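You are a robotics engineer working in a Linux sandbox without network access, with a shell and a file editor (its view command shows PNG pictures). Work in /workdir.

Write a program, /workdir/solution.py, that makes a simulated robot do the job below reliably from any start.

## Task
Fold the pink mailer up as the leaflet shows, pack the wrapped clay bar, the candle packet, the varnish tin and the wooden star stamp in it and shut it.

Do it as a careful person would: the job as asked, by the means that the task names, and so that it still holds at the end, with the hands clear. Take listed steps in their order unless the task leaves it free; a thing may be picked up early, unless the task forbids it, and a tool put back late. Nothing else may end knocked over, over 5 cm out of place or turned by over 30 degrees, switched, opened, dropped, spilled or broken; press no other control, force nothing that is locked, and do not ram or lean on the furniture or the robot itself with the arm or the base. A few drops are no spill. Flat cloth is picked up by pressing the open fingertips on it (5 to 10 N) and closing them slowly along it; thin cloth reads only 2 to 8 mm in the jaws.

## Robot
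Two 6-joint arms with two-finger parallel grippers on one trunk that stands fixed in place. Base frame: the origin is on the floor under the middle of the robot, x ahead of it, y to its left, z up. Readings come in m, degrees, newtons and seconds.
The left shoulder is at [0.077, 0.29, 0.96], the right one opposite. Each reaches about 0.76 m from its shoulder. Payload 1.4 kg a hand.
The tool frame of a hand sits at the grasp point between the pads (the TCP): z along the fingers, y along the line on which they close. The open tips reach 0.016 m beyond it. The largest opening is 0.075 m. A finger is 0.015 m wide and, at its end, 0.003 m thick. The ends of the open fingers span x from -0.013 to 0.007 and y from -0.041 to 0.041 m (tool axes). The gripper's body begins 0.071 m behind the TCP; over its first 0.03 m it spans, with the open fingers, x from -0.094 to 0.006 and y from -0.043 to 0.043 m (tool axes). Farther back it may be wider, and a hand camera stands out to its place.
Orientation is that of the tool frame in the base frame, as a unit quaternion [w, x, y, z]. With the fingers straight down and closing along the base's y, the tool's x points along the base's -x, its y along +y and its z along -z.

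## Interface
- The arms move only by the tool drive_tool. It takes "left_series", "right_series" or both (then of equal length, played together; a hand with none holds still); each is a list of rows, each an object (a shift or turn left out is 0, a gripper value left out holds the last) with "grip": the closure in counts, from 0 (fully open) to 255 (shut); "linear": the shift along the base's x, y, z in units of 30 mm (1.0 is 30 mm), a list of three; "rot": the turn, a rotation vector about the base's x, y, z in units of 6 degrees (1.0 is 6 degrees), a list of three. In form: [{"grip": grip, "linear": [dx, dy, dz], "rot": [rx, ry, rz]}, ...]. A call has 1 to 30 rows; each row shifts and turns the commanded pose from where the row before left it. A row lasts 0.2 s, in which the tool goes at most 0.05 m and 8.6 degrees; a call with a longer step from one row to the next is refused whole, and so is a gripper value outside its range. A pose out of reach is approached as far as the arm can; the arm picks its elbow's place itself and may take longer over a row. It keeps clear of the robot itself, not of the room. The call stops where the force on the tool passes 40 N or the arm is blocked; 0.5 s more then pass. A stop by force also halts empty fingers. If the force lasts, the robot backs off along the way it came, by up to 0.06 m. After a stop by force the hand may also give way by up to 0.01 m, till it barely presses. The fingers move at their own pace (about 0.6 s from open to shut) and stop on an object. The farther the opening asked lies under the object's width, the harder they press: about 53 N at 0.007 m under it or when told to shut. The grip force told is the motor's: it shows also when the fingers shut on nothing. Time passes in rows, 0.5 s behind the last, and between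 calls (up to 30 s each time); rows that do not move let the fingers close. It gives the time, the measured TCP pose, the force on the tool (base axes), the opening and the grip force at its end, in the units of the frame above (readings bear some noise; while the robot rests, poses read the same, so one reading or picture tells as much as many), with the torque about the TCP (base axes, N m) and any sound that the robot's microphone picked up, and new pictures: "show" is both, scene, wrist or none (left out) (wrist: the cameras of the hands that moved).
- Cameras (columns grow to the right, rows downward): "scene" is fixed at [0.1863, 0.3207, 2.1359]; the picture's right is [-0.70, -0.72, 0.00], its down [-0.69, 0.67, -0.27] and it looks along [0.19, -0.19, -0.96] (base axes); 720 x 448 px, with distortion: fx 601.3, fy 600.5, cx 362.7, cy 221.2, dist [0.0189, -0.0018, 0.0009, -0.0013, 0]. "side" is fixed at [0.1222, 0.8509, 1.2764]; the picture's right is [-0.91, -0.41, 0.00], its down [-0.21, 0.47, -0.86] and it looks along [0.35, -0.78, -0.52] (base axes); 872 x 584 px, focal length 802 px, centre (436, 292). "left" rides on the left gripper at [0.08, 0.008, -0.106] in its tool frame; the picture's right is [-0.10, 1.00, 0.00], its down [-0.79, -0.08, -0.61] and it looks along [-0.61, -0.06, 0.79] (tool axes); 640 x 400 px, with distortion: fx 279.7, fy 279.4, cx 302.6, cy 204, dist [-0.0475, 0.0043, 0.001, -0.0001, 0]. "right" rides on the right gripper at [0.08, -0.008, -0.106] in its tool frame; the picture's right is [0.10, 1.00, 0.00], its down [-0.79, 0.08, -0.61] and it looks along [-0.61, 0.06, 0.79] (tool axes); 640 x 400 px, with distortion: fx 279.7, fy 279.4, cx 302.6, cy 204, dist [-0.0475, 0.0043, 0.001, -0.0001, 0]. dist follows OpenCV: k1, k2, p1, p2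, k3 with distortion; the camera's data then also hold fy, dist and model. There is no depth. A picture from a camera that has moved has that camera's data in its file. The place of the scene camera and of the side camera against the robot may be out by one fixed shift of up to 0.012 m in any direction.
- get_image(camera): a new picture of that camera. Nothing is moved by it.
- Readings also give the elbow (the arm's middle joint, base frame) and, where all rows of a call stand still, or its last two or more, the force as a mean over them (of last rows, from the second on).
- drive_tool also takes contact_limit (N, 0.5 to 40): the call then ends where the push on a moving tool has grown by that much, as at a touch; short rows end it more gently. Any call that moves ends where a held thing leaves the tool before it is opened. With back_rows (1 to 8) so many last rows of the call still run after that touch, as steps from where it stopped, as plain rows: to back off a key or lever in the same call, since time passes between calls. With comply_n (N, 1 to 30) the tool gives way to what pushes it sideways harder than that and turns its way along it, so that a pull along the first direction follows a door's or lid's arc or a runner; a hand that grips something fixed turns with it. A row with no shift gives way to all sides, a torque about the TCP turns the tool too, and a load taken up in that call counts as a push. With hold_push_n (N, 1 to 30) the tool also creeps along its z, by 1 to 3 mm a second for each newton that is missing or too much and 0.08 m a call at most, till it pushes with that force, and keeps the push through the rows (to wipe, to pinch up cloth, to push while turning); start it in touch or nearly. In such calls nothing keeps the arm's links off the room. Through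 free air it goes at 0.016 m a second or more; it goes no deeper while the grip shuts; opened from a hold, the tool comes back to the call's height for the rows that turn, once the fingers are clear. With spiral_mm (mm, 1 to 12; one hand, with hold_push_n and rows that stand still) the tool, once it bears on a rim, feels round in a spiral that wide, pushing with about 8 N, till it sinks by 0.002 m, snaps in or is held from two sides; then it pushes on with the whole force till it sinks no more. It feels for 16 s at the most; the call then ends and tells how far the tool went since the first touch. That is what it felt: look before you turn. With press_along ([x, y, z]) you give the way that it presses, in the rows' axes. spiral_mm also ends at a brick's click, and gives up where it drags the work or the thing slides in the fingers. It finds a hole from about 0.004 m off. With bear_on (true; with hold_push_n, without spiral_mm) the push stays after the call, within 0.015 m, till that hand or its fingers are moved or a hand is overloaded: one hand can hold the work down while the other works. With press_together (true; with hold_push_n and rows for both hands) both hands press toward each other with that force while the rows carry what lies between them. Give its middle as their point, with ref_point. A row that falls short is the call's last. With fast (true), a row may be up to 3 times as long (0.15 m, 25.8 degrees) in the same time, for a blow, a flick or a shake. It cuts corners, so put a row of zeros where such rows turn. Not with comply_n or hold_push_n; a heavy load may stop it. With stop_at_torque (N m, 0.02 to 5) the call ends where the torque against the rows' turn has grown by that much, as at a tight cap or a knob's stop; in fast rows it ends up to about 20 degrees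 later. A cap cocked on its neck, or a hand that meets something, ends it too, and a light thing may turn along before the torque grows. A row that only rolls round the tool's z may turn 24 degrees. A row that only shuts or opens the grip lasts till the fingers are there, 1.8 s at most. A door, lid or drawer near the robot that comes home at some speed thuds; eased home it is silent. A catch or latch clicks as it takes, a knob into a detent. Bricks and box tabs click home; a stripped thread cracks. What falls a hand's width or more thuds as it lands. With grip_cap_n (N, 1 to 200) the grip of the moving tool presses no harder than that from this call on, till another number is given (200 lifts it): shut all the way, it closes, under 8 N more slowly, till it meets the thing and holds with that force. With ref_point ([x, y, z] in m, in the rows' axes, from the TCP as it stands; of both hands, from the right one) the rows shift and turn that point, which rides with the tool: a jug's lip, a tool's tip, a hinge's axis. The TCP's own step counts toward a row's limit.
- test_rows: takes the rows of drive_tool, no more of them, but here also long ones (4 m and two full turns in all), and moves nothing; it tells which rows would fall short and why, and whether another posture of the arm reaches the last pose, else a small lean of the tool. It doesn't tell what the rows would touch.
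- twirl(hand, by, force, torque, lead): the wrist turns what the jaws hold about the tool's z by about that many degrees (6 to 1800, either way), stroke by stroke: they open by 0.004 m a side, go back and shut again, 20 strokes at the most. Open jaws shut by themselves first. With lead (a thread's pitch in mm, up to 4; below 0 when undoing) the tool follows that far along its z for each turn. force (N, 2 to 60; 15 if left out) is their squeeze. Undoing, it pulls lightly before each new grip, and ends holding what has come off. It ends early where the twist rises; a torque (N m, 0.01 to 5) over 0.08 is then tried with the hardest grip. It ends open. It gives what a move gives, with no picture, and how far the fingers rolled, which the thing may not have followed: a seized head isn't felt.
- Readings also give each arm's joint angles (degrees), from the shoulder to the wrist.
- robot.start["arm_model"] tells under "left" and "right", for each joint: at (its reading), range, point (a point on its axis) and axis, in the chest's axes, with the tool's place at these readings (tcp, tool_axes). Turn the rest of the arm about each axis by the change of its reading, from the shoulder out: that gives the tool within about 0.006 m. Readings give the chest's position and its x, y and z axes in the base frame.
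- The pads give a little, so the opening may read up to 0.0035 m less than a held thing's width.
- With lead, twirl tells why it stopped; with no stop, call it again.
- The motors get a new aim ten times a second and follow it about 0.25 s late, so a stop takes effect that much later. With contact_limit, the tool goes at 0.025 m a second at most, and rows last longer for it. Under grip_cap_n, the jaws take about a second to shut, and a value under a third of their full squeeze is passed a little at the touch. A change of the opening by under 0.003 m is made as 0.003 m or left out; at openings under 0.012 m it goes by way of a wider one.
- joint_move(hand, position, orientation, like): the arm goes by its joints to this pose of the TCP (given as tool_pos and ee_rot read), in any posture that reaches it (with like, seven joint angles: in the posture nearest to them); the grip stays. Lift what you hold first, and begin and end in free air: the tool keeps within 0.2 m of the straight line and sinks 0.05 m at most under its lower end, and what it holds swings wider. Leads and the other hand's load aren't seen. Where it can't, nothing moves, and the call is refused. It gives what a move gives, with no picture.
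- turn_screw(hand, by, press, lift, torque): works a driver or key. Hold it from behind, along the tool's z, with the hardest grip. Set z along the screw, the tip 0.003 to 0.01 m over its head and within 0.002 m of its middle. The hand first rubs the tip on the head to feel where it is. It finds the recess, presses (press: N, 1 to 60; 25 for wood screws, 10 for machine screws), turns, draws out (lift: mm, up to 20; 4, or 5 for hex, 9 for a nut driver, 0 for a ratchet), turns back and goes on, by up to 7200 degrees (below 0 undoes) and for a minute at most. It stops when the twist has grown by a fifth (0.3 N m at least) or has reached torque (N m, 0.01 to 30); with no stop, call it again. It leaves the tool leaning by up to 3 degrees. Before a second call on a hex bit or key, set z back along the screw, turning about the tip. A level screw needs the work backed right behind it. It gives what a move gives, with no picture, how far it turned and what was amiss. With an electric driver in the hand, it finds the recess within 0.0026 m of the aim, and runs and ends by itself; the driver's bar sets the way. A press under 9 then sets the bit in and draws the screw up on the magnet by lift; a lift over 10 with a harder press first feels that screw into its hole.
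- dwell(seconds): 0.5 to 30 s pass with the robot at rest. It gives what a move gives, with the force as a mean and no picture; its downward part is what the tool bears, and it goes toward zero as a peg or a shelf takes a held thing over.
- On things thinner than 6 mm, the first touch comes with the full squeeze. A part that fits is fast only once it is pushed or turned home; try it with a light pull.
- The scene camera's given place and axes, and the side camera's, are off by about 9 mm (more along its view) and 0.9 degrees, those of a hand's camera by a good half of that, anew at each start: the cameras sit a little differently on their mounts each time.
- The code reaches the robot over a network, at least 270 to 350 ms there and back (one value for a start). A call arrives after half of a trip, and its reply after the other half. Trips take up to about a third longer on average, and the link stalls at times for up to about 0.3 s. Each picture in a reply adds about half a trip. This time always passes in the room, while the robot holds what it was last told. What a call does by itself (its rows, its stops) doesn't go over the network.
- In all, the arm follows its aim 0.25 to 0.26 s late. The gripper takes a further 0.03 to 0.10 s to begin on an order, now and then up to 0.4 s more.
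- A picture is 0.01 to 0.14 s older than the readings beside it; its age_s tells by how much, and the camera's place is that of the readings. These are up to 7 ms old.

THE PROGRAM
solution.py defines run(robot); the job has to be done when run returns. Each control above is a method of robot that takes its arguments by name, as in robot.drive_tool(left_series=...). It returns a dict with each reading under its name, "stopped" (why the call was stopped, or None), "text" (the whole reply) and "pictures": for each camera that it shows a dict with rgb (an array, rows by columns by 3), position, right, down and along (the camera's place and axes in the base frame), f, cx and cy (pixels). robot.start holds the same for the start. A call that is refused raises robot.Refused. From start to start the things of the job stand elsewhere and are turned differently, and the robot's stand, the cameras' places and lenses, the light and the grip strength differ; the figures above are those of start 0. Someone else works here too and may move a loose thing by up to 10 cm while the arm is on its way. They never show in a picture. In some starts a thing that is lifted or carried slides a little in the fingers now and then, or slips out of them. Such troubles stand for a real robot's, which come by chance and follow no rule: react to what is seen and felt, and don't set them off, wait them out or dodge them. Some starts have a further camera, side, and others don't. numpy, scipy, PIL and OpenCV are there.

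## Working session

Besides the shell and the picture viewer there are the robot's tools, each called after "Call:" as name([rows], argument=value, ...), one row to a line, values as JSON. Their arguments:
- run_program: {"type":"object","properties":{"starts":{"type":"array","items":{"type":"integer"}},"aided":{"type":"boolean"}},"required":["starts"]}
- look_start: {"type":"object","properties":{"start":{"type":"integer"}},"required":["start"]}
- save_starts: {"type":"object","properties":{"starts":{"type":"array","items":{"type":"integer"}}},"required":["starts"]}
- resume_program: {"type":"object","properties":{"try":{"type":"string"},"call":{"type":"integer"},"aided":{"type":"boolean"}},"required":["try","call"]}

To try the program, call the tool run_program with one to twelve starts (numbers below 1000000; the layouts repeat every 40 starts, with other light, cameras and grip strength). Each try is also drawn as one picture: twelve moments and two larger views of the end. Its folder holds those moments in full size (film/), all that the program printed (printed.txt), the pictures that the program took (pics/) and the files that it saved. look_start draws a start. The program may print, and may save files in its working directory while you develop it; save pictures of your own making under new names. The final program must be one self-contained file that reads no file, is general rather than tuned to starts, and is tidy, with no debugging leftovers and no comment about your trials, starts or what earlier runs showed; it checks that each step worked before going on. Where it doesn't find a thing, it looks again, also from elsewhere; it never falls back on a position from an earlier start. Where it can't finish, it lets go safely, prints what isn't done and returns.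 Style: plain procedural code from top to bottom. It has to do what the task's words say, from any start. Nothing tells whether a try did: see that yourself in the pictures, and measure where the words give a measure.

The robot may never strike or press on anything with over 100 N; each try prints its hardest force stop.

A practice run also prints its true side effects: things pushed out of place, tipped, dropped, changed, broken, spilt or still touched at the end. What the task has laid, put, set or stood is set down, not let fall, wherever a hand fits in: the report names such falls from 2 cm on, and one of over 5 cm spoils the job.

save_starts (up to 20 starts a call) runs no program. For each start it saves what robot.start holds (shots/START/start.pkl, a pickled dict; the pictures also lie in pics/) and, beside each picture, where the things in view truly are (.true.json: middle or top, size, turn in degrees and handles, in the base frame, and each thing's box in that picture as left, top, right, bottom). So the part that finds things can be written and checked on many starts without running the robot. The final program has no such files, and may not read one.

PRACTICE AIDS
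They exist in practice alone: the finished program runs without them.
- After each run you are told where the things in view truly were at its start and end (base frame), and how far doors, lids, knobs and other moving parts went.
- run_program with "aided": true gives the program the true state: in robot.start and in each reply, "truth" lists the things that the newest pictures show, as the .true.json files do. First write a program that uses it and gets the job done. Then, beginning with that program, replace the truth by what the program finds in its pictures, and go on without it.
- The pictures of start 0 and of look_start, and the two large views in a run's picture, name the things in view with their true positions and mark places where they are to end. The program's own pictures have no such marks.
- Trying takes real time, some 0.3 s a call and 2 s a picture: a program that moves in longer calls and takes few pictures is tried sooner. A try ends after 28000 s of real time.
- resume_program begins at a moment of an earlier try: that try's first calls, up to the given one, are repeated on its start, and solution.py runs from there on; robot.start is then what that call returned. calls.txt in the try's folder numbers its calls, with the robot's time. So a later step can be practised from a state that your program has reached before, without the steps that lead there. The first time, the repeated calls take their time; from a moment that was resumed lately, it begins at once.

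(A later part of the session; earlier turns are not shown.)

Call:
run_program(starts=[200,201,202,203,204,205,206,207,208,209,210,211])

```text
start 200: the program ran to its end; ended at 1157 s after 547 calls; force stops 0; side effects: none; picture: runs/097_start200/film.png
truly, at the start (base frame, m): pink mailer middle [0.428, 0.015, 0.741], turned -51.0 degrees; wrapped clay bar middle [0.538, 0.466, 0.749], turned -46.0 degrees; pink mailer inside top [0.432, 0.018, 0.743], turned -51.0 degrees; candle packet middle [0.451, 0.301, 0.749], turned -18.0 degrees; varnish tin middle [0.582, -0.219, 0.749], turned -3.0 degrees; wooden star stamp middle [0.405, -0.34, 0.749], turned -125.0 degrees; pink mailer front wall middle [0.362, -0.039, 0.741], turned to 0.0 degrees (shut 90.0, open 0.0); pink mailer left front ear middle [0.29, 0.051, 0.741], turned to -0.0 degrees (shut 90.0, open 0.0); pink mailer right front ear middle [0.436, -0.127, 0.741], turned to -0.0 degrees (shut 90.0, open 0.0); pink mailer left outer wall middle [0.351, 0.111, 0.741], turned to -0.0 degrees (shut 90.0, open 0.0); pink mailer left wall top middle [0.33, 0.136, 0.741], turned to 0.0 degrees (shut 90.0, open 0.0); pink mailer right outer wall middle [0.506, -0.08, 0.741], turned to -0.0 degrees (shut 90.0, open 0.0); pink mailer left inner wall middle [0.309, 0.161, 0.741], turned to 0.0 degrees (shut 90.0, open 0.0); pink mailer right wall top middle [0.527, -0.105, 0.741], turned to 0.0 degrees (shut 90.0, open 0.0); pink mailer back wall middle [0.495, 0.07, 0.741], turned to -0.0 degrees (shut 90.0, open 0.0); pink mailer right inner wall middle [0.547, -0.13, 0.741], turned to 0.0 degrees (shut 90.0, open 0.0)
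truly, at the end (base frame, m): pink mailer middle [0.429, 0.004, 0.741], turned -67.0 degrees; wrapped clay bar middle [0.437, 0.04, 0.752], turned -68.0 degrees; pink mailer inside top [0.433, 0.005, 0.743], turned -67.0 degrees; candle packet middle [0.396, 0.024, 0.752], turned 109.0 degrees; varnish tin middle [0.463, -0.03, 0.752], turned 55.0 degrees; wooden star stamp middle [0.419, -0.048, 0.752], turned -67.0 degrees
truly, parts that move: pink mailer front wall turns from 90 (shut) to 0 (open) degrees: 0 at the start, 0 to 142.4 on the way, 89.4 at the end; pink mailer left front ear turns from 90 (shut) to 0 (open) degrees: -0 at the start, -15.8 to 172 on the way, 89.5 at the end; pink mailer right front ear turns from 90 (shut) to 0 (open) degrees: -0 at the start, -15.8 to 172 on the way, 89.5 at the end; pink mailer left outer wall turns from 90 (shut) to 0 (open) degrees: -0 at the start, -0 to 90.4 on the way, 89.5 at the end; pink mailer left wall top turns from 90 (shut) to 0 (open) degrees: 0 at the start, 0 to 99.4 on the way, 88.3 at the end; pink mailer right outer wall turns from 90 (shut) to 0 (open) degrees: -0 at the start, -0 to 90.4 on the way, 89.5 at the end; pink mailer left inner wall turns from 90 (shut) to 0 (open) degrees: 0 at the start, 0 to 107.8 on the way, 91 at the end; pink mailer right wall top turns from 90 (shut) to 0 (open) degrees: 0 at the start, 0 to 97 on the way, 86.7 at the end
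The mailer is folded, packed and shut.

start 201: the program ran to its end; ended at 1163 s after 568 calls; force stops 0; side effects: none; picture: runs/097_start201/film.png
truly, at the start (base frame, m): pink mailer middle [0.382, -0.031, 0.741], turned -111.0 degrees; wrapped clay bar middle [0.3, 0.255, 0.749], turned -34.0 degrees; pink mailer inside top [0.386, -0.033, 0.743], turned -111.0 degrees; candle packet middle [0.47, 0.27, 0.749], turned -3.0 degrees; varnish tin middle [0.443, -0.276, 0.749], turned -22.0 degrees; wooden star stamp middle [0.429, -0.359, 0.749], turned 30.0 degrees; pink mailer right wall top middle [0.325, -0.176, 0.741], turned to 0.0 degrees (shut 90.0, open 0.0); pink mailer right outer wall middle [0.337, -0.146, 0.741], turned to -0.0 degrees (shut 90.0, open 0.0); pink mailer left front ear middle [0.345, 0.107, 0.741], turned to -0.0 degrees (shut 90.0, open 0.0); pink mailer right inner wall middle [0.314, -0.206, 0.741], turned to 0.0 degrees (shut 90.0, open 0.0); pink mailer right front ear middle [0.261, -0.107, 0.741], turned to -0.0 degrees (shut 90.0, open 0.0); pink mailer right back ear middle [0.419, -0.169, 0.741], turned to 0.0 degrees (shut 90.0, open 0.0); pink mailer front wall middle [0.302, 0.0, 0.741], turned to 0.0 degrees (shut 90.0, open 0.0); pink mailer left outer wall middle [0.427, 0.083, 0.741], turned to -0.0 degrees (shut 90.0, open 0.0); pink mailer left wall top middle [0.439, 0.114, 0.741], turned to 0.0 degrees (shut 90.0, open 0.0); pink mailer left inner wall middle [0.451, 0.144, 0.741], turned to 0.0 degrees (shut 90.0, open 0.0)
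truly, at the end (base frame, m): pink mailer middle [0.431, 0.003, 0.741], turned -68.0 degrees; wrapped clay bar middle [0.435, 0.037, 0.752], turned 113.0 degrees; pink mailer inside top [0.435, 0.005, 0.743], turned -68.0 degrees; candle packet middle [0.397, 0.02, 0.752], turned 103.0 degrees; varnish tin middle [0.465, -0.028, 0.752], turned 39.0 degrees; wooden star stamp middle [0.42, -0.048, 0.752], turned 23.0 degrees; roller hand crank middle [0.394, 0.689, 0.761], turned -82.0 degrees; roller side plate middle [0.51, 0.719, 0.758], turned -90.0 degrees; cheek rest middle [0.51, 0.715, 0.746], turned -90.0 degrees
truly, parts that move: pink mailer right wall top turns from 90 (shut) to 0 (open) degrees: 0 at the start, 0 to 99.4 on the way, 90.6 at the end; pink mailer right outer wall turns from 90 (shut) to 0 (open) degrees: -0 at the start, -0 to 90.4 on the way, 89.5 at the end; pink mailer left front ear turns from 90 (shut) to 0 (open) degrees: -0 at the start, -0.7 to 172 on the way, 89.5 at the end; pink mailer right inner wall turns from 90 (shut) to 0 (open) degrees: 0 at the start, 0 to 110.6 on the way, 88.7 at the end; pink mailer right front ear turns from 90 (shut) to 0 (open) degrees: -0 at the start, -0.8 to 172 on the way, 89.5 at the end; pink mailer right back ear turns from 90 (shut) to 0 (open) degrees: 0 at the start, -0.8 to 148.1 on the way, 89.5 at the end; pink mailer front wall turns from 90 (shut) to 0 (open) degrees: 0 at the start, -0.8 to 131 on the way, 89.4 at the end; pink mailer left outer wall turns from 90 (shut) to 0 (open) degrees: -0 at the start, -0 to 90.4 on the way, 89.5 at the end
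The mailer is folded, packed and shut.

start 202: the program ran to its end; ended at 1245 s after 603 calls; force stops 0; side effects: none; picture: runs/097_start202/film.png
truly, at the start (base frame, m): pink mailer middle [0.474, 0.039, 0.741], turned -58.0 degrees; wrapped clay bar middle [0.413, 0.441, 0.749], turned 101.0 degrees; pink mailer inside top [0.477, 0.041, 0.743], turned -58.0 degrees; candle packet middle [0.723, 0.311, 0.749], turned 90.0 degrees; varnish tin middle [0.378, -0.139, 0.749], turned 5.0 degrees; wooden star stamp middle [0.47, -0.213, 0.749], turned -57.0 degrees; pink mailer left inner wall middle [0.375, 0.199, 0.741], turned to 0.0 degrees (shut 90.0, open 0.0); pink mailer left wall top middle [0.392, 0.171, 0.741], turned to 0.0 degrees (shut 90.0, open 0.0); pink mailer left outer wall middle [0.409, 0.144, 0.741], turned to -0.0 degrees (shut 90.0, open 0.0); pink mailer left front ear middle [0.342, 0.092, 0.741], turned to -0.0 degrees (shut 90.0, open 0.0); pink mailer left back ear middle [0.486, 0.181, 0.741], turned to 0.0 degrees (shut 90.0, open 0.0); pink mailer front wall middle [0.401, -0.006, 0.741], turned to 0.0 degrees (shut 90.0, open 0.0); pink mailer left lid wing middle [0.565, 0.217, 0.741], turned to 0.0 degrees (shut 90.0, open 0.0); pink mailer back wall middle [0.547, 0.084, 0.741], turned to -0.0 degrees (shut 90.0, open 0.0); pink mailer lid middle [0.619, 0.129, 0.741], turned to -0.0 degrees (shut 90.0, open 0.0); pink mailer right front ear middle [0.462, -0.103, 0.741], turned to -0.0 degrees (shut 90.0, open 0.0)
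truly, at the end (base frame, m): pink mailer middle [0.424, 0.003, 0.741], turned -69.0 degrees; wrapped clay bar middle [0.433, 0.039, 0.752], turned 111.0 degrees; pink mailer inside top [0.428, 0.004, 0.743], turned -69.0 degrees; candle packet middle [0.386, 0.022, 0.752], turned 112.0 degrees; varnish tin middle [0.459, -0.032, 0.752], turned 36.0 degrees; wooden star stamp middle [0.416, -0.048, 0.752], turned -68.0 degrees; roller hand crank middle [0.494, 0.738, 0.761], turned -82.0 degrees
truly, parts that move: pink mailer left inner wall turns from 90 (shut) to 0 (open) degrees: 0 at the start, 0 to 110.6 on the way, 90.4 at the end; pink mailer left wall top turns from 90 (shut) to 0 (open) degrees: 0 at the start, -0.1 to 99.5 on the way, 88.9 at the end; pink mailer left outer wall turns from 90 (shut) to 0 (open) degrees: -0 at the start, -0.8 to 90.4 on the way, 89.5 at the end; pink mailer left front ear turns from 90 (shut) to 0 (open) degrees: -0 at the start, -8.8 to 172 on the way, 89.5 at the end; pink mailer left back ear turns from 90 (shut) to 0 (open) degrees: 0 at the start, -1.1 to 148.8 on the way, 89.5 at the end; pink mailer front wall turns from 90 (shut) to 0 (open) degrees: 0 at the start, 0 to 142.2 on the way, 89.4 at the end; pink mailer left lid wing turns from 90 (shut) to 0 (open) degrees: 0 at the start, 0 to 172 on the way, 103.2 at the end; pink mailer back wall turns from 90 (shut) to 0 (open) degrees: -0 at the start, -0 to 141.1 on the way, 90.9 at the end
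Setback: the jaws have missed the varnish tin
The mailer is folded, packed and shut.

start 203: the program ran to its end; ended at 1246 s after 612 calls; force stops 0; side effects: none; picture: runs/097_start203/film.png
truly, at the start (base frame, m): pink mailer middle [0.378, -0.062, 0.741], turned -104.0 degrees; wrapped clay bar middle [0.477, 0.336, 0.749], turned 65.0 degrees; pink mailer inside top [0.382, -0.063, 0.743], turned -104.0 degrees; candle packet middle [0.522, 0.149, 0.749], turned -167.0 degrees; varnish tin middle [0.474, -0.356, 0.749], turned 78.0 degrees; wooden star stamp middle [0.252, -0.297, 0.749], turned 94.0 degrees; pink mailer right wall top middle [0.339, -0.213, 0.741], turned to 0.0 degrees (shut 90.0, open 0.0); pink mailer right inner wall middle [0.331, -0.244, 0.741], turned to 0.0 degrees (shut 90.0, open 0.0); pink mailer right outer wall middle [0.347, -0.181, 0.741], turned to -0.0 degrees (shut 90.0, open 0.0); pink mailer left front ear middle [0.325, 0.07, 0.741], turned to -0.0 degrees (shut 90.0, open 0.0); pink mailer right front ear middle [0.267, -0.152, 0.741], turned to -0.0 degrees (shut 90.0, open 0.0); pink mailer right back ear middle [0.431, -0.195, 0.741], turned to 0.0 degrees (shut 90.0, open 0.0); pink mailer left wall top middle [0.417, 0.089, 0.741], turned to 0.0 degrees (shut 90.0, open 0.0); pink mailer left inner wall middle [0.425, 0.12, 0.741], turned to 0.0 degrees (shut 90.0, open 0.0); pink mailer left outer wall middle [0.409, 0.057, 0.741], turned to -0.0 degrees (shut 90.0, open 0.0); pink mailer front wall middle [0.295, -0.041, 0.741], turned to 0.0 degrees (shut 90.0, open 0.0)
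truly, at the end (base frame, m): pink mailer middle [0.442, -0.009, 0.741], turned -69.0 degrees; wrapped clay bar middle [0.453, 0.025, 0.752], turned 111.0 degrees; pink mailer inside top [0.446, -0.008, 0.743], turned -69.0 degrees; candle packet middle [0.406, 0.011, 0.752], turned -68.0 degrees; varnish tin middle [0.478, -0.042, 0.752], turned 114.0 degrees; wooden star stamp middle [0.434, -0.06, 0.752], turned -159.0 degrees
truly, parts that move: pink mailer right wall top turns from 90 (shut) to 0 (open) degrees: 0 at the start, 0 to 99.5 on the way, 88.5 at the end; pink mailer right inner wall turns from 90 (shut) to 0 (open) degrees: 0 at the start, 0 to 107.5 on the way, 90.8 at the end; pink mailer right outer wall turns from 90 (shut) to 0 (open) degrees: -0 at the start, -0 to 90.4 on the way, 89.5 at the end; pink mailer left front ear turns from 90 (shut) to 0 (open) degrees: -0 at the start, -14.3 to 172 on the way, 89.5 at the end; pink mailer right front ear turns from 90 (shut) to 0 (open) degrees: -0 at the start, -14.3 to 172 on the way, 89.5 at the end; pink mailer right back ear turns from 90 (shut) to 0 (open) degrees: 0 at the start, -0.7 to 149.7 on the way, 89.5 at the end; pink mailer left wall top turns from 90 (shut) to 0 (open) degrees: 0 at the start, 0 to 94.9 on the way, 86.9 at the end; pink mailer left inner wall turns from 90 (shut) to 0 (open) degrees: 0 at the start, 0 to 111.4 on the way, 92.4 at the end
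Setback: the left ears and flap have not stayed
Setback: the jaws have missed the star stamp
The mailer is folded, packed and shut.

start 204: the program ran to its end; ended at 1308 s after 654 calls; force stops 0; side effects: none; picture: runs/097_start204/film.png
truly, at the start (base frame, m): pink mailer middle [0.41, -0.037, 0.741], turned 64.0 degrees; wrapped clay bar middle [0.353, 0.265, 0.749], turned 21.0 degrees; pink mailer inside top [0.406, -0.035, 0.743], turned 64.0 degrees; candle packet middle [0.61, 0.219, 0.749], turned 9.0 degrees; varnish tin middle [0.341, -0.347, 0.749], turned -115.0 degrees; wooden star stamp middle [0.435, -0.264, 0.749], turned -101.0 degrees; pink mailer left back ear middle [0.283, -0.102, 0.741], turned to 0.0 degrees (shut 90.0, open 0.0); pink mailer left wall top middle [0.34, -0.176, 0.741], turned to 0.0 degrees (shut 90.0, open 0.0); pink mailer left outer wall middle [0.355, -0.147, 0.741], turned to -0.0 degrees (shut 90.0, open 0.0); pink mailer left inner wall middle [0.326, -0.205, 0.741], turned to 0.0 degrees (shut 90.0, open 0.0); pink mailer right lid wing middle [0.303, 0.133, 0.741], turned to 0.0 degrees (shut 90.0, open 0.0); pink mailer left lid wing middle [0.21, -0.053, 0.741], turned to 0.0 degrees (shut 90.0, open 0.0); pink mailer right back ear middle [0.385, 0.104, 0.741], turned to 0.0 degrees (shut 90.0, open 0.0); pink mailer left front ear middle [0.434, -0.177, 0.741], turned to -0.0 degrees (shut 90.0, open 0.0); pink mailer lid middle [0.257, 0.039, 0.741], turned to -0.0 degrees (shut 90.0, open 0.0); pink mailer back wall middle [0.333, 0.002, 0.741], turned to -0.0 degrees (shut 90.0, open 0.0)
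truly, at the end (base frame, m): pink mailer middle [0.427, 0.002, 0.741], turned -69.0 degrees; wrapped clay bar middle [0.434, 0.039, 0.752], turned 111.0 degrees; pink mailer inside top [0.431, 0.004, 0.743], turned -69.0 degrees; candle packet middle [0.387, 0.02, 0.752], turned 111.0 degrees; varnish tin middle [0.462, -0.032, 0.752], turned -90.0 degrees; wooden star stamp middle [0.413, -0.049, 0.752], turned -69.0 degrees
truly, parts that move: pink mailer left back ear turns from 90 (shut) to 0 (open) degrees: 0 at the start, -0.7 to 148.7 on the way, 89.5 at the end; pink mailer left wall top turns from 90 (shut) to 0 (open) degrees: 0 at the start, 0 to 99.5 on the way, 87.5 at the end; pink mailer left outer wall turns from 90 (shut) to 0 (open) degrees: -0 at the start, -0 to 90.4 on the way, 89.5 at the end; pink mailer left inner wall turns from 90 (shut) to 0 (open) degrees: 0 at the start, 0 to 109 on the way, 91.8 at the end; pink mailer right lid wing turns from 90 (shut) to 0 (open) degrees: 0 at the start, 0 to 172 on the way, 99 at the end; pink mailer left lid wing turns from 90 (shut) to 0 (open) degrees: 0 at the start, 0 to 172 on the way, 103.2 at the end; pink mailer right back ear turns from 90 (shut) to 0 (open) degrees: 0 at the start, -0.7 to 151.7 on the way, 89.5 at the end; pink mailer left front ear turns from 90 (shut) to 0 (open) degrees: -0 at the start, -9 to 172 on the way, 89.5 at the end
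Setback: the jaws have missed the clay bar
Setback: the jaws have missed the front wall
Setback: the jaws have missed the front wall
Setback: the varnish tin has slipped out of the jaws
The mailer is folded, packed and shut.

start 205: the program ran to its end; ended at 1187 s after 575 calls; force stops 0; side effects: none; picture: runs/097_start205/film.png
truly, at the start (base frame, m): pink mailer middle [0.372, -0.114, 0.741], turned -120.0 degrees; wrapped clay bar middle [0.301, 0.11, 0.749], turned 110.0 degrees; pink mailer inside top [0.375, -0.116, 0.743], turned -120.0 degrees; candle packet middle [0.467, 0.191, 0.749], turned 33.0 degrees; varnish tin middle [0.392, -0.406, 0.749], turned 35.0 degrees; wooden star stamp middle [0.334, -0.505, 0.749], turned -91.0 degrees; pink mailer right wall top middle [0.294, -0.249, 0.741], turned to 0.0 degrees (shut 90.0, open 0.0); pink mailer right inner wall middle [0.277, -0.277, 0.741], turned to 0.0 degrees (shut 90.0, open 0.0); pink mailer right outer wall middle [0.31, -0.22, 0.741], turned to -0.0 degrees (shut 90.0, open 0.0); pink mailer front wall middle [0.298, -0.071, 0.741], turned to 0.0 degrees (shut 90.0, open 0.0); pink mailer right back ear middle [0.387, -0.256, 0.741], turned to 0.0 degrees (shut 90.0, open 0.0); pink mailer left front ear middle [0.356, 0.028, 0.741], turned to -0.0 degrees (shut 90.0, open 0.0); pink mailer right front ear middle [0.241, -0.171, 0.741], turned to -0.0 degrees (shut 90.0, open 0.0); pink mailer left outer wall middle [0.433, -0.007, 0.741], turned to -0.0 degrees (shut 90.0, open 0.0); pink mailer right lid wing middle [0.468, -0.289, 0.741], turned to 0.0 degrees (shut 90.0, open 0.0); pink mailer back wall middle [0.446, -0.157, 0.741], turned to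 -0.0 degrees (shut 90.0, open 0.0)
truly, at the end (base frame, m): pink mailer middle [0.421, 0.002, 0.741], turned -68.0 degrees; wrapped clay bar middle [0.43, 0.04, 0.752], turned -67.0 degrees; pink mailer inside top [0.425, 0.003, 0.743], turned -68.0 degrees; candle packet middle [0.391, 0.021, 0.752], turned 107.0 degrees; varnish tin middle [0.461, -0.031, 0.752], turned 73.0 degrees; wooden star stamp middle [0.414, -0.048, 0.752], turned -68.0 degrees; roller hand crank middle [0.444, 0.588, 0.761], turned -82.0 degrees; roller side plate middle [0.56, 0.619, 0.758], turned -90.0 degrees; cheek rest middle [0.56, 0.615, 0.746], turned -90.0 degrees
truly, parts that move: pink mailer right wall top turns from 90 (shut) to 0 (open) degrees: 0 at the start, 0 to 99.4 on the way, 88.1 at the end; pink mailer right inner wall turns from 90 (shut) to 0 (open) degrees: 0 at the start, 0 to 111.4 on the way, 91.2 at the end; pink mailer right outer wall turns from 90 (shut) to 0 (open) degrees: -0 at the start, -0 to 90.4 on the way, 89.5 at the end; pink mailer front wall turns from 90 (shut) to 0 (open) degrees: 0 at the start, -0.1 to 143.8 on the way, 89.4 at the end; pink mailer right back ear turns from 90 (shut) to 0 (open) degrees: 0 at the start, -4.2 to 148.8 on the way, 89.5 at the end; pink mailer left front ear turns from 90 (shut) to 0 (open) degrees: -0 at the start, -19.2 to 172 on the way, 89.5 at the end; pink mailer right front ear turns from 90 (shut) to 0 (open) degrees: -0 at the start, -19.2 to 172 on the way, 89.5 at the end; pink mailer left outer wall turns from 90 (shut) to 0 (open) degrees: -0 at the start, -0 to 90.4 on the way, 89.6 at the end
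The mailer is folded, packed and shut.

start 206: the program ran to its end; ended at 1197 s after 583 calls; force stops 0; side effects: none; picture: runs/097_start206/film.png
truly, at the start (base frame, m): pink mailer middle [0.388, -0.106, 0.741], turned 23.0 degrees; wrapped clay bar middle [0.363, 0.335, 0.749], turned -86.0 degrees; pink mailer inside top [0.386, -0.102, 0.743], turned 23.0 degrees; candle packet middle [0.545, 0.309, 0.749], turned 72.0 degrees; varnish tin middle [0.277, -0.306, 0.749], turned 33.0 degrees; wooden star stamp middle [0.548, -0.264, 0.749], turned -162.0 degrees; pink mailer left front ear middle [0.315, -0.228, 0.741], turned to -0.0 degrees (shut 90.0, open 0.0); pink mailer left outer wall middle [0.274, -0.154, 0.741], turned to -0.0 degrees (shut 90.0, open 0.0); pink mailer front wall middle [0.421, -0.185, 0.741], turned to 0.0 degrees (shut 90.0, open 0.0); pink mailer left wall top middle [0.244, -0.166, 0.741], turned to -0.0 degrees (shut 90.0, open 0.0); pink mailer tuck flap middle [0.29, 0.126, 0.741], turned to -0.0 degrees (shut 90.0, open 0.0); pink mailer left inner wall middle [0.214, -0.179, 0.741], turned to 0.0 degrees (shut 90.0, open 0.0); pink mailer lid middle [0.322, 0.051, 0.741], turned to -0.0 degrees (shut 90.0, open 0.0); pink mailer left lid wing middle [0.226, 0.012, 0.741], turned to 0.0 degrees (shut 90.0, open 0.0); pink mailer left back ear middle [0.249, -0.072, 0.741], turned to 0.0 degrees (shut 90.0, open 0.0); pink mailer back wall middle [0.354, -0.026, 0.741], turned to -0.0 degrees (shut 90.0, open 0.0)
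truly, at the end (base frame, m): pink mailer middle [0.424, 0.002, 0.741], turned -69.0 degrees; wrapped clay bar middle [0.429, 0.036, 0.752], turned -68.0 degrees; pink mailer inside top [0.428, 0.004, 0.743], turned -69.0 degrees; candle packet middle [0.39, 0.022, 0.752], turned 108.0 degrees; varnish tin middle [0.46, -0.031, 0.752], turned 167.0 degrees; wooden star stamp middle [0.414, -0.048, 0.752], turned -159.0 degrees; roller side plate middle [0.51, 0.719, 0.758], turned -90.0 degrees
truly, parts that move: pink mailer left front ear turns from 90 (shut) to 0 (open) degrees: -0 at the start, -3.7 to 172 on the way, 89.5 at the end; pink mailer left outer wall turns from 90 (shut) to 0 (open) degrees: -0 at the start, -0 to 90.4 on the way, 89.5 at the end; pink mailer front wall turns from 90 (shut) to 0 (open) degrees: 0 at the start, -0.1 to 136.6 on the way, 89.3 at the end; pink mailer left wall top turns from 90 (shut) to 0 (open) degrees: -0 at the start, -0 to 99.4 on the way, 88.1 at the end; pink mailer tuck flap turns from 90 (shut) to 0 (open) degrees: -0 at the start, -4.6 to 134.2 on the way, 88.1 at the end; pink mailer left inner wall turns from 90 (shut) to 0 (open) degrees: 0 at the start, 0 to 109.9 on the way, 91.2 at the end; pink mailer lid turns from 90 (shut) to 0 (open) degrees: -0 at the start, -60.6 to 91.5 on the way, 91.5 at the end; pink mailer left lid wing turns from 90 (shut) to 0 (open) degrees: 0 at the start, 0 to 172 on the way, 103.1 at the end
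The mailer is folded, packed and shut.

start 207: the program ran to its end; ended at 1208 s after 568 calls; force stops 0; side effects: none; picture: runs/097_start207/film.png
truly, at the start (base frame, m): pink mailer middle [0.463, -0.025, 0.741], turned -67.0 degrees; wrapped clay bar middle [0.423, 0.234, 0.749], turned -115.0 degrees; pink mailer inside top [0.467, -0.024, 0.743], turned -67.0 degrees; candle packet middle [0.564, 0.243, 0.749], turned -63.0 degrees; varnish tin middle [0.596, -0.267, 0.749], turned 80.0 degrees; wooden star stamp middle [0.538, -0.339, 0.749], turned 146.0 degrees; pink mailer front wall middle [0.384, -0.058, 0.741], turned to 0.0 degrees (shut 90.0, open 0.0); pink mailer right front ear middle [0.43, -0.164, 0.741], turned to -0.0 degrees (shut 90.0, open 0.0); pink mailer left front ear middle [0.341, 0.048, 0.741], turned to -0.0 degrees (shut 90.0, open 0.0); roller hand crank middle [0.494, 0.638, 0.761], turned -82.0 degrees; pink mailer right outer wall middle [0.511, -0.139, 0.741], turned to -0.0 degrees (shut 90.0, open 0.0); pink mailer right wall top middle [0.523, -0.169, 0.741], turned to 0.0 degrees (shut 90.0, open 0.0); pink mailer right inner wall middle [0.536, -0.199, 0.741], turned to 0.0 degrees (shut 90.0, open 0.0); pink mailer left outer wall middle [0.416, 0.088, 0.741], turned to -0.0 degrees (shut 90.0, open 0.0); pink mailer left wall top middle [0.403, 0.119, 0.741], turned to 0.0 degrees (shut 90.0, open 0.0); pink mailer back wall middle [0.543, 0.008, 0.741], turned to -0.0 degrees (shut 90.0, open 0.0)
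truly, at the end (base frame, m): pink mailer middle [0.425, 0.003, 0.741], turned -68.0 degrees; wrapped clay bar middle [0.437, 0.04, 0.752], turned -68.0 degrees; pink mailer inside top [0.429, 0.004, 0.743], turned -68.0 degrees; candle packet middle [0.392, 0.022, 0.752], turned 107.0 degrees; varnish tin middle [0.462, -0.031, 0.752], turned 146.0 degrees; wooden star stamp middle [0.417, -0.049, 0.752], turned -159.0 degrees; roller hand crank middle [0.494, 0.638, 0.761], turned -82.0 degrees
truly, parts that move: pink mailer front wall turns from 90 (shut) to 0 (open) degrees: 0 at the start, -0.4 to 143 on the way, 89.4 at the end; pink mailer right front ear turns from 90 (shut) to 0 (open) degrees: -0 at the start, -17.5 to 172 on the way, 89.5 at the end; pink mailer left front ear turns from 90 (shut) to 0 (open) degrees: -0 at the start, -17.5 to 172 on the way, 89.5 at the end; pink mailer right outer wall turns from 90 (shut) to 0 (open) degrees: -0 at the start, -0 to 90.4 on the way, 89.5 at the end; pink mailer right wall top turns from 90 (shut) to 0 (open) degrees: 0 at the start, -0.1 to 99.1 on the way, 88.7 at the end; pink mailer right inner wall turns from 90 (shut) to 0 (open) degrees: 0 at the start, 0 to 110.9 on the way, 90.6 at the end; pink mailer left outer wall turns from 90 (shut) to 0 (open) degrees: -0 at the start, -0 to 90.4 on the way, 89.5 at the end; pink mailer left wall top turns from 90 (shut) to 0 (open) degrees: 0 at the start, 0 to 99.4 on the way, 88.1 at the end
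The mailer is folded, packed and shut.

start 208: the program ran to its end; ended at 1198 s after 561 calls; force stops 0; side effects: none; picture: runs/097_start208/film.png
truly, at the start (base frame, m): pink mailer middle [0.372, -0.091, 0.741], turned -84.0 degrees; wrapped clay bar middle [0.271, 0.173, 0.749], turned 40.0 degrees; pink mailer inside top [0.376, -0.09, 0.743], turned -84.0 degrees; candle packet middle [0.559, 0.143, 0.749], turned -90.0 degrees; varnish tin middle [0.474, -0.372, 0.749], turned 0.0 degrees; wooden star stamp middle [0.4, -0.418, 0.749], turned -36.0 degrees; pink mailer right front ear middle [0.3, -0.213, 0.741], turned to -0.0 degrees (shut 90.0, open 0.0); pink mailer right outer wall middle [0.385, -0.213, 0.741], turned to -0.0 degrees (shut 90.0, open 0.0); pink mailer right wall top middle [0.388, -0.246, 0.741], turned to 0.0 degrees (shut 90.0, open 0.0); pink mailer right inner wall middle [0.391, -0.278, 0.741], turned to 0.0 degrees (shut 90.0, open 0.0); pink mailer left front ear middle [0.277, 0.015, 0.741], turned to -0.0 degrees (shut 90.0, open 0.0); pink mailer front wall middle [0.287, -0.099, 0.741], turned to 0.0 degrees (shut 90.0, open 0.0); pink mailer left outer wall middle [0.36, 0.032, 0.741], turned to -0.0 degrees (shut 90.0, open 0.0); pink mailer right back ear middle [0.468, -0.196, 0.741], turned to 0.0 degrees (shut 90.0, open 0.0); pink mailer left wall top middle [0.357, 0.065, 0.741], turned to 0.0 degrees (shut 90.0, open 0.0); pink mailer left inner wall middle [0.353, 0.097, 0.741], turned to 0.0 degrees (shut 90.0, open 0.0)
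truly, at the end (base frame, m): pink mailer middle [0.435, -0.001, 0.741], turned -68.0 degrees; wrapped clay bar middle [0.441, 0.034, 0.752], turned 113.0 degrees; pink mailer inside top [0.438, 0.001, 0.743], turned -68.0 degrees; candle packet middle [0.4, 0.015, 0.752], turned 107.0 degrees; varnish tin middle [0.47, -0.034, 0.752], turned 38.0 degrees; wooden star stamp middle [0.422, -0.053, 0.752], turned 23.0 degrees; roller hand crank middle [0.394, 0.589, 0.761], turned -82.0 degrees; roller side plate middle [0.51, 0.619, 0.758], turned -90.0 degrees; cheek rest middle [0.51, 0.615, 0.746], turned -90.0 degrees
truly, parts that move: pink mailer right front ear turns from 90 (shut) to 0 (open) degrees: -0 at the start, -5.1 to 172 on the way, 89.5 at the end; pink mailer right outer wall turns from 90 (shut) to 0 (open) degrees: -0 at the start, -0 to 90.4 on the way, 89.5 at the end; pink mailer right wall top turns from 90 (shut) to 0 (open) degrees: 0 at the start, 0 to 97.8 on the way, 87.5 at the end; pink mailer right inner wall turns from 90 (shut) to 0 (open) degrees: 0 at the start, 0 to 110.7 on the way, 91.8 at the end; pink mailer left front ear turns from 90 (shut) to 0 (open) degrees: -0 at the start, -5.1 to 172 on the way, 89.5 at the end; pink mailer front wall turns from 90 (shut) to 0 (open) degrees: 0 at the start, -0.1 to 137.3 on the way, 89.3 at the end; pink mailer left outer wall turns from 90 (shut) to 0 (open) degrees: -0 at the start, -0 to 90.4 on the way, 89.5 at the end; pink mailer right back ear turns from 90 (shut) to 0 (open) degrees: 0 at the start, -0.8 to 148.3 on the way, 89.5 at the end
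The mailer is folded, packed and shut.

start 209: the program ran to its end; ended at 1297 s after 625 calls; force stops 1, the hardest at 42 N; side effects: none; picture: runs/097_start209/film.png
truly, at the start (base frame, m): pink mailer middle [0.398, -0.099, 0.741], turned -6.0 degrees; wrapped clay bar middle [0.494, 0.312, 0.749], turned 29.0 degrees; pink mailer inside top [0.399, -0.095, 0.743], turned -6.0 degrees; candle packet middle [0.519, 0.442, 0.749], turned 27.0 degrees; varnish tin middle [0.36, -0.276, 0.749], turned -77.0 degrees; wooden star stamp middle [0.628, -0.272, 0.749], turned -130.0 degrees; pink mailer left lid wing middle [0.312, 0.082, 0.741], turned to 0.0 degrees (shut 90.0, open 0.0); pink mailer lid middle [0.415, 0.071, 0.741], turned to -0.0 degrees (shut 90.0, open 0.0); pink mailer left back ear middle [0.293, -0.003, 0.741], turned to 0.0 degrees (shut 90.0, open 0.0); pink mailer tuck flap middle [0.424, 0.151, 0.741], turned to -0.0 degrees (shut 90.0, open 0.0); pink mailer back wall middle [0.407, -0.013, 0.741], turned to -0.0 degrees (shut 90.0, open 0.0); pink mailer left outer wall middle [0.276, -0.087, 0.741], turned to -0.0 degrees (shut 90.0, open 0.0); pink mailer left wall top middle [0.243, -0.083, 0.741], turned to -0.0 degrees (shut 90.0, open 0.0); pink mailer right lid wing middle [0.519, 0.061, 0.741], turned to 0.0 degrees (shut 90.0, open 0.0); pink mailer left inner wall middle [0.211, -0.08, 0.741], turned to -0.0 degrees (shut 90.0, open 0.0); pink mailer right back ear middle [0.521, -0.026, 0.741], turned to 0.0 degrees (shut 90.0, open 0.0)
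truly, at the end (base frame, m): pink mailer middle [0.414, -0.013, 0.741], turned -71.0 degrees; wrapped clay bar middle [0.424, 0.026, 0.752], turned 110.0 degrees; pink mailer inside top [0.418, -0.012, 0.743], turned -71.0 degrees; candle packet middle [0.381, 0.008, 0.752], turned 104.0 degrees; varnish tin middle [0.445, -0.048, 0.752], turned -9.0 degrees; wooden star stamp middle [0.398, -0.063, 0.752], turned -160.0 degrees; roller hand crank middle [0.394, 0.739, 0.761], turned -82.0 degrees
truly, parts that move: pink mailer left lid wing turns from 90 (shut) to 0 (open) degrees: 0 at the start, 0 to 172 on the way, 103.2 at the end; pink mailer lid turns from 90 (shut) to 0 (open) degrees: -0 at the start, -59.6 to 91.5 on the way, 91.5 at the end; pink mailer left back ear turns from 90 (shut) to 0 (open) degrees: 0 at the start, -4.6 to 148.4 on the way, 89.5 at the end; pink mailer tuck flap turns from 90 (shut) to 0 (open) degrees: -0 at the start, -4 to 132.6 on the way, 88.1 at the end; pink mailer back wall turns from 90 (shut) to 0 (open) degrees: -0 at the start, -0 to 139.7 on the way, 90.9 at the end; pink mailer left outer wall turns from 90 (shut) to 0 (open) degrees: -0 at the start, -0 to 90.4 on the way, 89.5 at the end; pink mailer left wall top turns from 90 (shut) to 0 (open) degrees: -0 at the start, -0 to 99.4 on the way, 88.9 at the end; pink mailer right lid wing turns from 90 (shut) to 0 (open) degrees: 0 at the start, 0 to 172 on the way, 99.5 at the end
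Setback: a finger has landed on the star stamp
Setback: the right ears and flap have not stayed
The mailer is folded, packed and shut.

start 210: the program ran to its end; ended at 1198 s after 587 calls; force stops 0; side effects: none; picture: runs/097_start210/film.png
truly, at the start (base frame, m): pink mailer middle [0.449, -0.016, 0.741], turned 117.0 degrees; wrapped clay bar middle [0.47, 0.36, 0.749], turned -136.0 degrees; pink mailer inside top [0.446, -0.018, 0.743], turned 117.0 degrees; candle packet middle [0.382, 0.271, 0.749], turned 111.0 degrees; varnish tin middle [0.434, -0.398, 0.749], turned -111.0 degrees; wooden star stamp middle [0.382, -0.253, 0.749], turned 42.0 degrees; pink mailer lid middle [0.297, -0.094, 0.741], turned to -0.0 degrees (shut 90.0, open 0.0); pink mailer left lid wing middle [0.344, -0.186, 0.741], turned to 0.0 degrees (shut 90.0, open 0.0); pink mailer right inner wall middle [0.364, 0.151, 0.741], turned to 0.0 degrees (shut 90.0, open 0.0); pink mailer tuck flap middle [0.225, -0.13, 0.741], turned to -0.0 degrees (shut 90.0, open 0.0); pink mailer right wall top middle [0.379, 0.123, 0.741], turned to 0.0 degrees (shut 90.0, open 0.0); pink mailer right back ear middle [0.322, 0.048, 0.741], turned to 0.0 degrees (shut 90.0, open 0.0); pink mailer right outer wall middle [0.394, 0.093, 0.741], turned to -0.0 degrees (shut 90.0, open 0.0); pink mailer back wall middle [0.372, -0.055, 0.741], turned to -0.0 degrees (shut 90.0, open 0.0); pink mailer left back ear middle [0.426, -0.157, 0.741], turned to 0.0 degrees (shut 90.0, open 0.0); pink mailer right lid wing middle [0.25, -0.001, 0.741], turned to 0.0 degrees (shut 90.0, open 0.0)
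truly, at the end (base frame, m): pink mailer middle [0.44, -0.012, 0.741], turned -68.0 degrees; wrapped clay bar middle [0.443, 0.026, 0.752], turned -68.0 degrees; pink mailer inside top [0.443, -0.011, 0.743], turned -68.0 degrees; candle packet middle [0.4, 0.009, 0.752], turned -69.0 degrees; varnish tin middle [0.476, -0.044, 0.752], turned -74.0 degrees; wooden star stamp middle [0.43, -0.063, 0.752], turned 113.0 degrees; roller hand crank middle [0.444, 0.638, 0.761], turned -82.0 degrees; roller side plate middle [0.56, 0.669, 0.758], turned -90.0 degrees; cheek rest middle [0.56, 0.665, 0.746], turned -90.0 degrees
truly, parts that move: pink mailer lid turns from 90 (shut) to 0 (open) degrees: -0 at the start, -60.8 to 91.5 on the way, 91.5 at the end; pink mailer left lid wing turns from 90 (shut) to 0 (open) degrees: 0 at the start, 0 to 172 on the way, 103.3 at the end; pink mailer right inner wall turns from 90 (shut) to 0 (open) degrees: 0 at the start, 0 to 107.2 on the way, 91.2 at the end; pink mailer tuck flap turns from 90 (shut) to 0 (open) degrees: -0 at the start, -4 to 128 on the way, 88.1 at the end; pink mailer right wall top turns from 90 (shut) to 0 (open) degrees: 0 at the start, 0 to 99.4 on the way, 88.1 at the end; pink mailer right back ear turns from 90 (shut) to 0 (open) degrees: 0 at the start, -5.2 to 147.6 on the way, 89.5 at the end; pink mailer right outer wall turns from 90 (shut) to 0 (open) degrees: -0 at the start, -0 to 90.4 on the way, 89.5 at the end; pink mailer back wall turns from 90 (shut) to 0 (open) degrees: -0 at the start, -0 to 140.1 on the way, 90.9 at the end
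Setback: the star stamp does not come to rest
The mailer is folded, packed and shut.

start 211: the program ran to its end; ended at 1274 s after 613 calls; force stops 0; side effects: none; picture: runs/097_start211/film.png
truly, at the start (base frame, m): pink mailer middle [0.493, -0.138, 0.741], turned 87.0 degrees; wrapped clay bar middle [0.379, 0.175, 0.749], turned 127.0 degrees; pink mailer inside top [0.489, -0.137, 0.743], turned 87.0 degrees; candle packet middle [0.479, 0.272, 0.749], turned -157.0 degrees; varnish tin middle [0.663, -0.32, 0.749], turned -81.0 degrees; wooden star stamp middle [0.607, -0.402, 0.749], turned 90.0 degrees; pink mailer left lid wing middle [0.317, -0.232, 0.741], turned to 0.0 degrees (shut 90.0, open 0.0); pink mailer left back ear middle [0.403, -0.248, 0.741], turned to 0.0 degrees (shut 90.0, open 0.0); pink mailer right lid wing middle [0.328, -0.025, 0.741], turned to 0.0 degrees (shut 90.0, open 0.0); pink mailer lid middle [0.323, -0.129, 0.741], turned to -0.0 degrees (shut 90.0, open 0.0); pink mailer tuck flap middle [0.243, -0.125, 0.741], turned to -0.0 degrees (shut 90.0, open 0.0); pink mailer back wall middle [0.407, -0.133, 0.741], turned to -0.0 degrees (shut 90.0, open 0.0); pink mailer right back ear middle [0.415, -0.019, 0.741], turned to 0.0 degrees (shut 90.0, open 0.0); pink mailer left outer wall middle [0.487, -0.261, 0.741], turned to -0.0 degrees (shut 90.0, open 0.0); pink mailer left wall top middle [0.485, -0.293, 0.741], turned to 0.0 degrees (shut 90.0, open 0.0); pink mailer left inner wall middle [0.484, -0.326, 0.741], turned to 0.0 degrees (shut 90.0, open 0.0)
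truly, at the end (base frame, m): pink mailer middle [0.436, -0.003, 0.741], turned -69.0 degrees; wrapped clay bar middle [0.448, 0.037, 0.752], turned -68.0 degrees; pink mailer inside top [0.439, -0.001, 0.743], turned -69.0 degrees; candle packet middle [0.403, 0.02, 0.752], turned -68.0 degrees; varnish tin middle [0.474, -0.035, 0.752], turned -11.0 degrees; wooden star stamp middle [0.426, -0.054, 0.752], turned 112.0 degrees; roller hand crank middle [0.494, 0.688, 0.761], turned -82.0 degrees
truly, parts that move: pink mailer left lid wing turns from 90 (shut) to 0 (open) degrees: 0 at the start, 0 to 172 on the way, 103.3 at the end; pink mailer left back ear turns from 90 (shut) to 0 (open) degrees: 0 at the start, -5.1 to 143.9 on the way, 89.5 at the end; pink mailer right lid wing turns from 90 (shut) to 0 (open) degrees: 0 at the start, 0 to 172 on the way, 99.6 at the end; pink mailer lid turns from 90 (shut) to 0 (open) degrees: -0 at the start, -59.7 to 91.5 on the way, 91.5 at the end; pink mailer tuck flap turns from 90 (shut) to 0 (open) degrees: -0 at the start, -5 to 129.6 on the way, 88.1 at the end; pink mailer back wall turns from 90 (shut) to 0 (open) degrees: -0 at the start, -0 to 140 on the way, 90.9 at the end; pink mailer right back ear turns from 90 (shut) to 0 (open) degrees: 0 at the start, -0.7 to 147.3 on the way, 89.5 at the end; pink mailer left outer wall turns from 90 (shut) to 0 (open) degrees: -0 at the start, -0 to 90.4 on the way, 89.5 at the end
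Setback: the back wall is not held upright
The mailer is folded, packed and shut.
```

```bash
cd /workdir; cp solution.py tmp/solution_097.py; ls runs/097_start200 runs/097_start200/film; python3 -c "
from PIL import Image
print(Image.open('runs/097_start200/film.png').size)"
```

```text
runs/097_start200:
calls.txt
film
film.png
pics
printed.txt
solution.py

runs/097_start200/film:
00_0s.png
01_79s.png
02_246s.png
03_419s.png
04_616s.png
05_796s.png
06_863s.png
07_906s.png
08_970s.png
09_976s.png
10_1146s.png
11_1157s.png
(1280, 1000)
```

View /workdir/runs/097_start200/film.png

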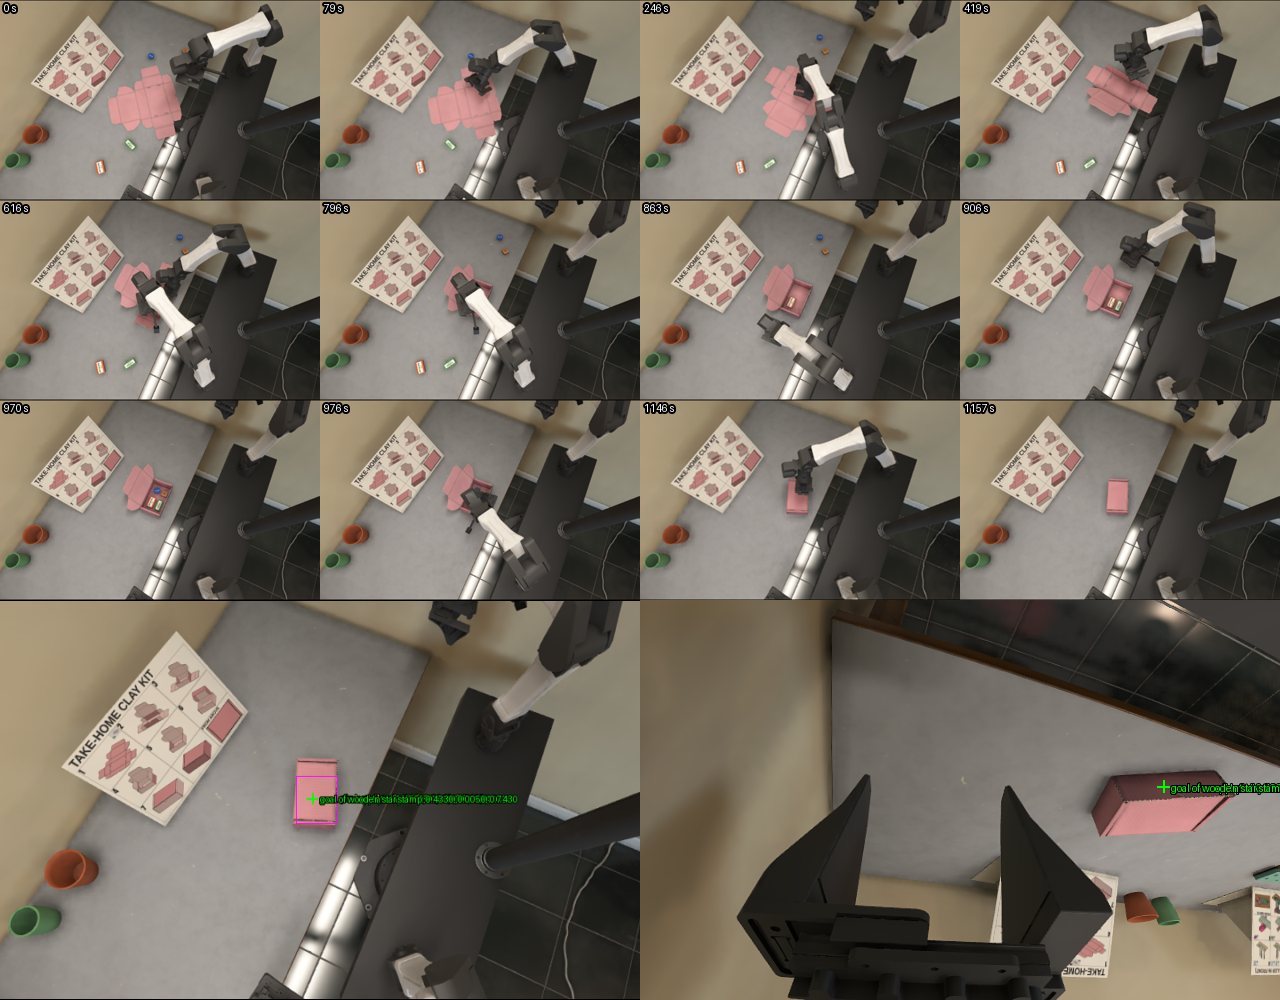

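```bash
cd /workdir; ls runs/097_start200/pics | tail -4; cat dev/mosaic.py; F=""; for s in 200 201 202 203 204 205 206 207 208 209 210 211; do F="$F $(ls runs/097_start$s/pics/*right.png | tail -1)"; done; python3 dev/mosaic.py tmp/a.png 4 1.3 180,70,430,290 $F
```

```text
587_right.json
587_right.png
588_scene.json
588_scene.png
import sys,cv2,numpy as np
# usage: out cols scale [crop x0,y0,x1,y1 or -] files...
out,cols,sc,crop=sys.argv[1],int(sys.argv[2]),float(sys.argv[3]),sys.argv[4]
ims=[]
for f in sys.argv[5:]:
    im=cv2.imread(f)
    if crop!='-':
        a=[int(x) for x in crop.split(',')]; im=im[a[1]:a[3],a[0]:a[2]]
    im=cv2.resize(im,None,fx=sc,fy=sc,interpolation=cv2.INTER_AREA if sc<1 else cv2.INTER_CUBIC)
    cv2.putText(im,f.split('/')[-1][:-4],(4,16),0,0.55,(0,255,255),1,cv2.LINE_AA); ims.append(im)
H=max(i.shape[0] for i in ims);W=max(i.shape[1] for i in ims)
ims=[cv2.copyMakeBorder(i,0,H-i.shape[0],0,W-i.shape[1],0) for i in ims]
while len(ims)%cols: ims.append(np.zeros_like(ims[0]))
cv2.imwrite(out,np.vstack([np.hstack(ims[i:i+cols]) for i in range(0,len(ims),cols)]))
```

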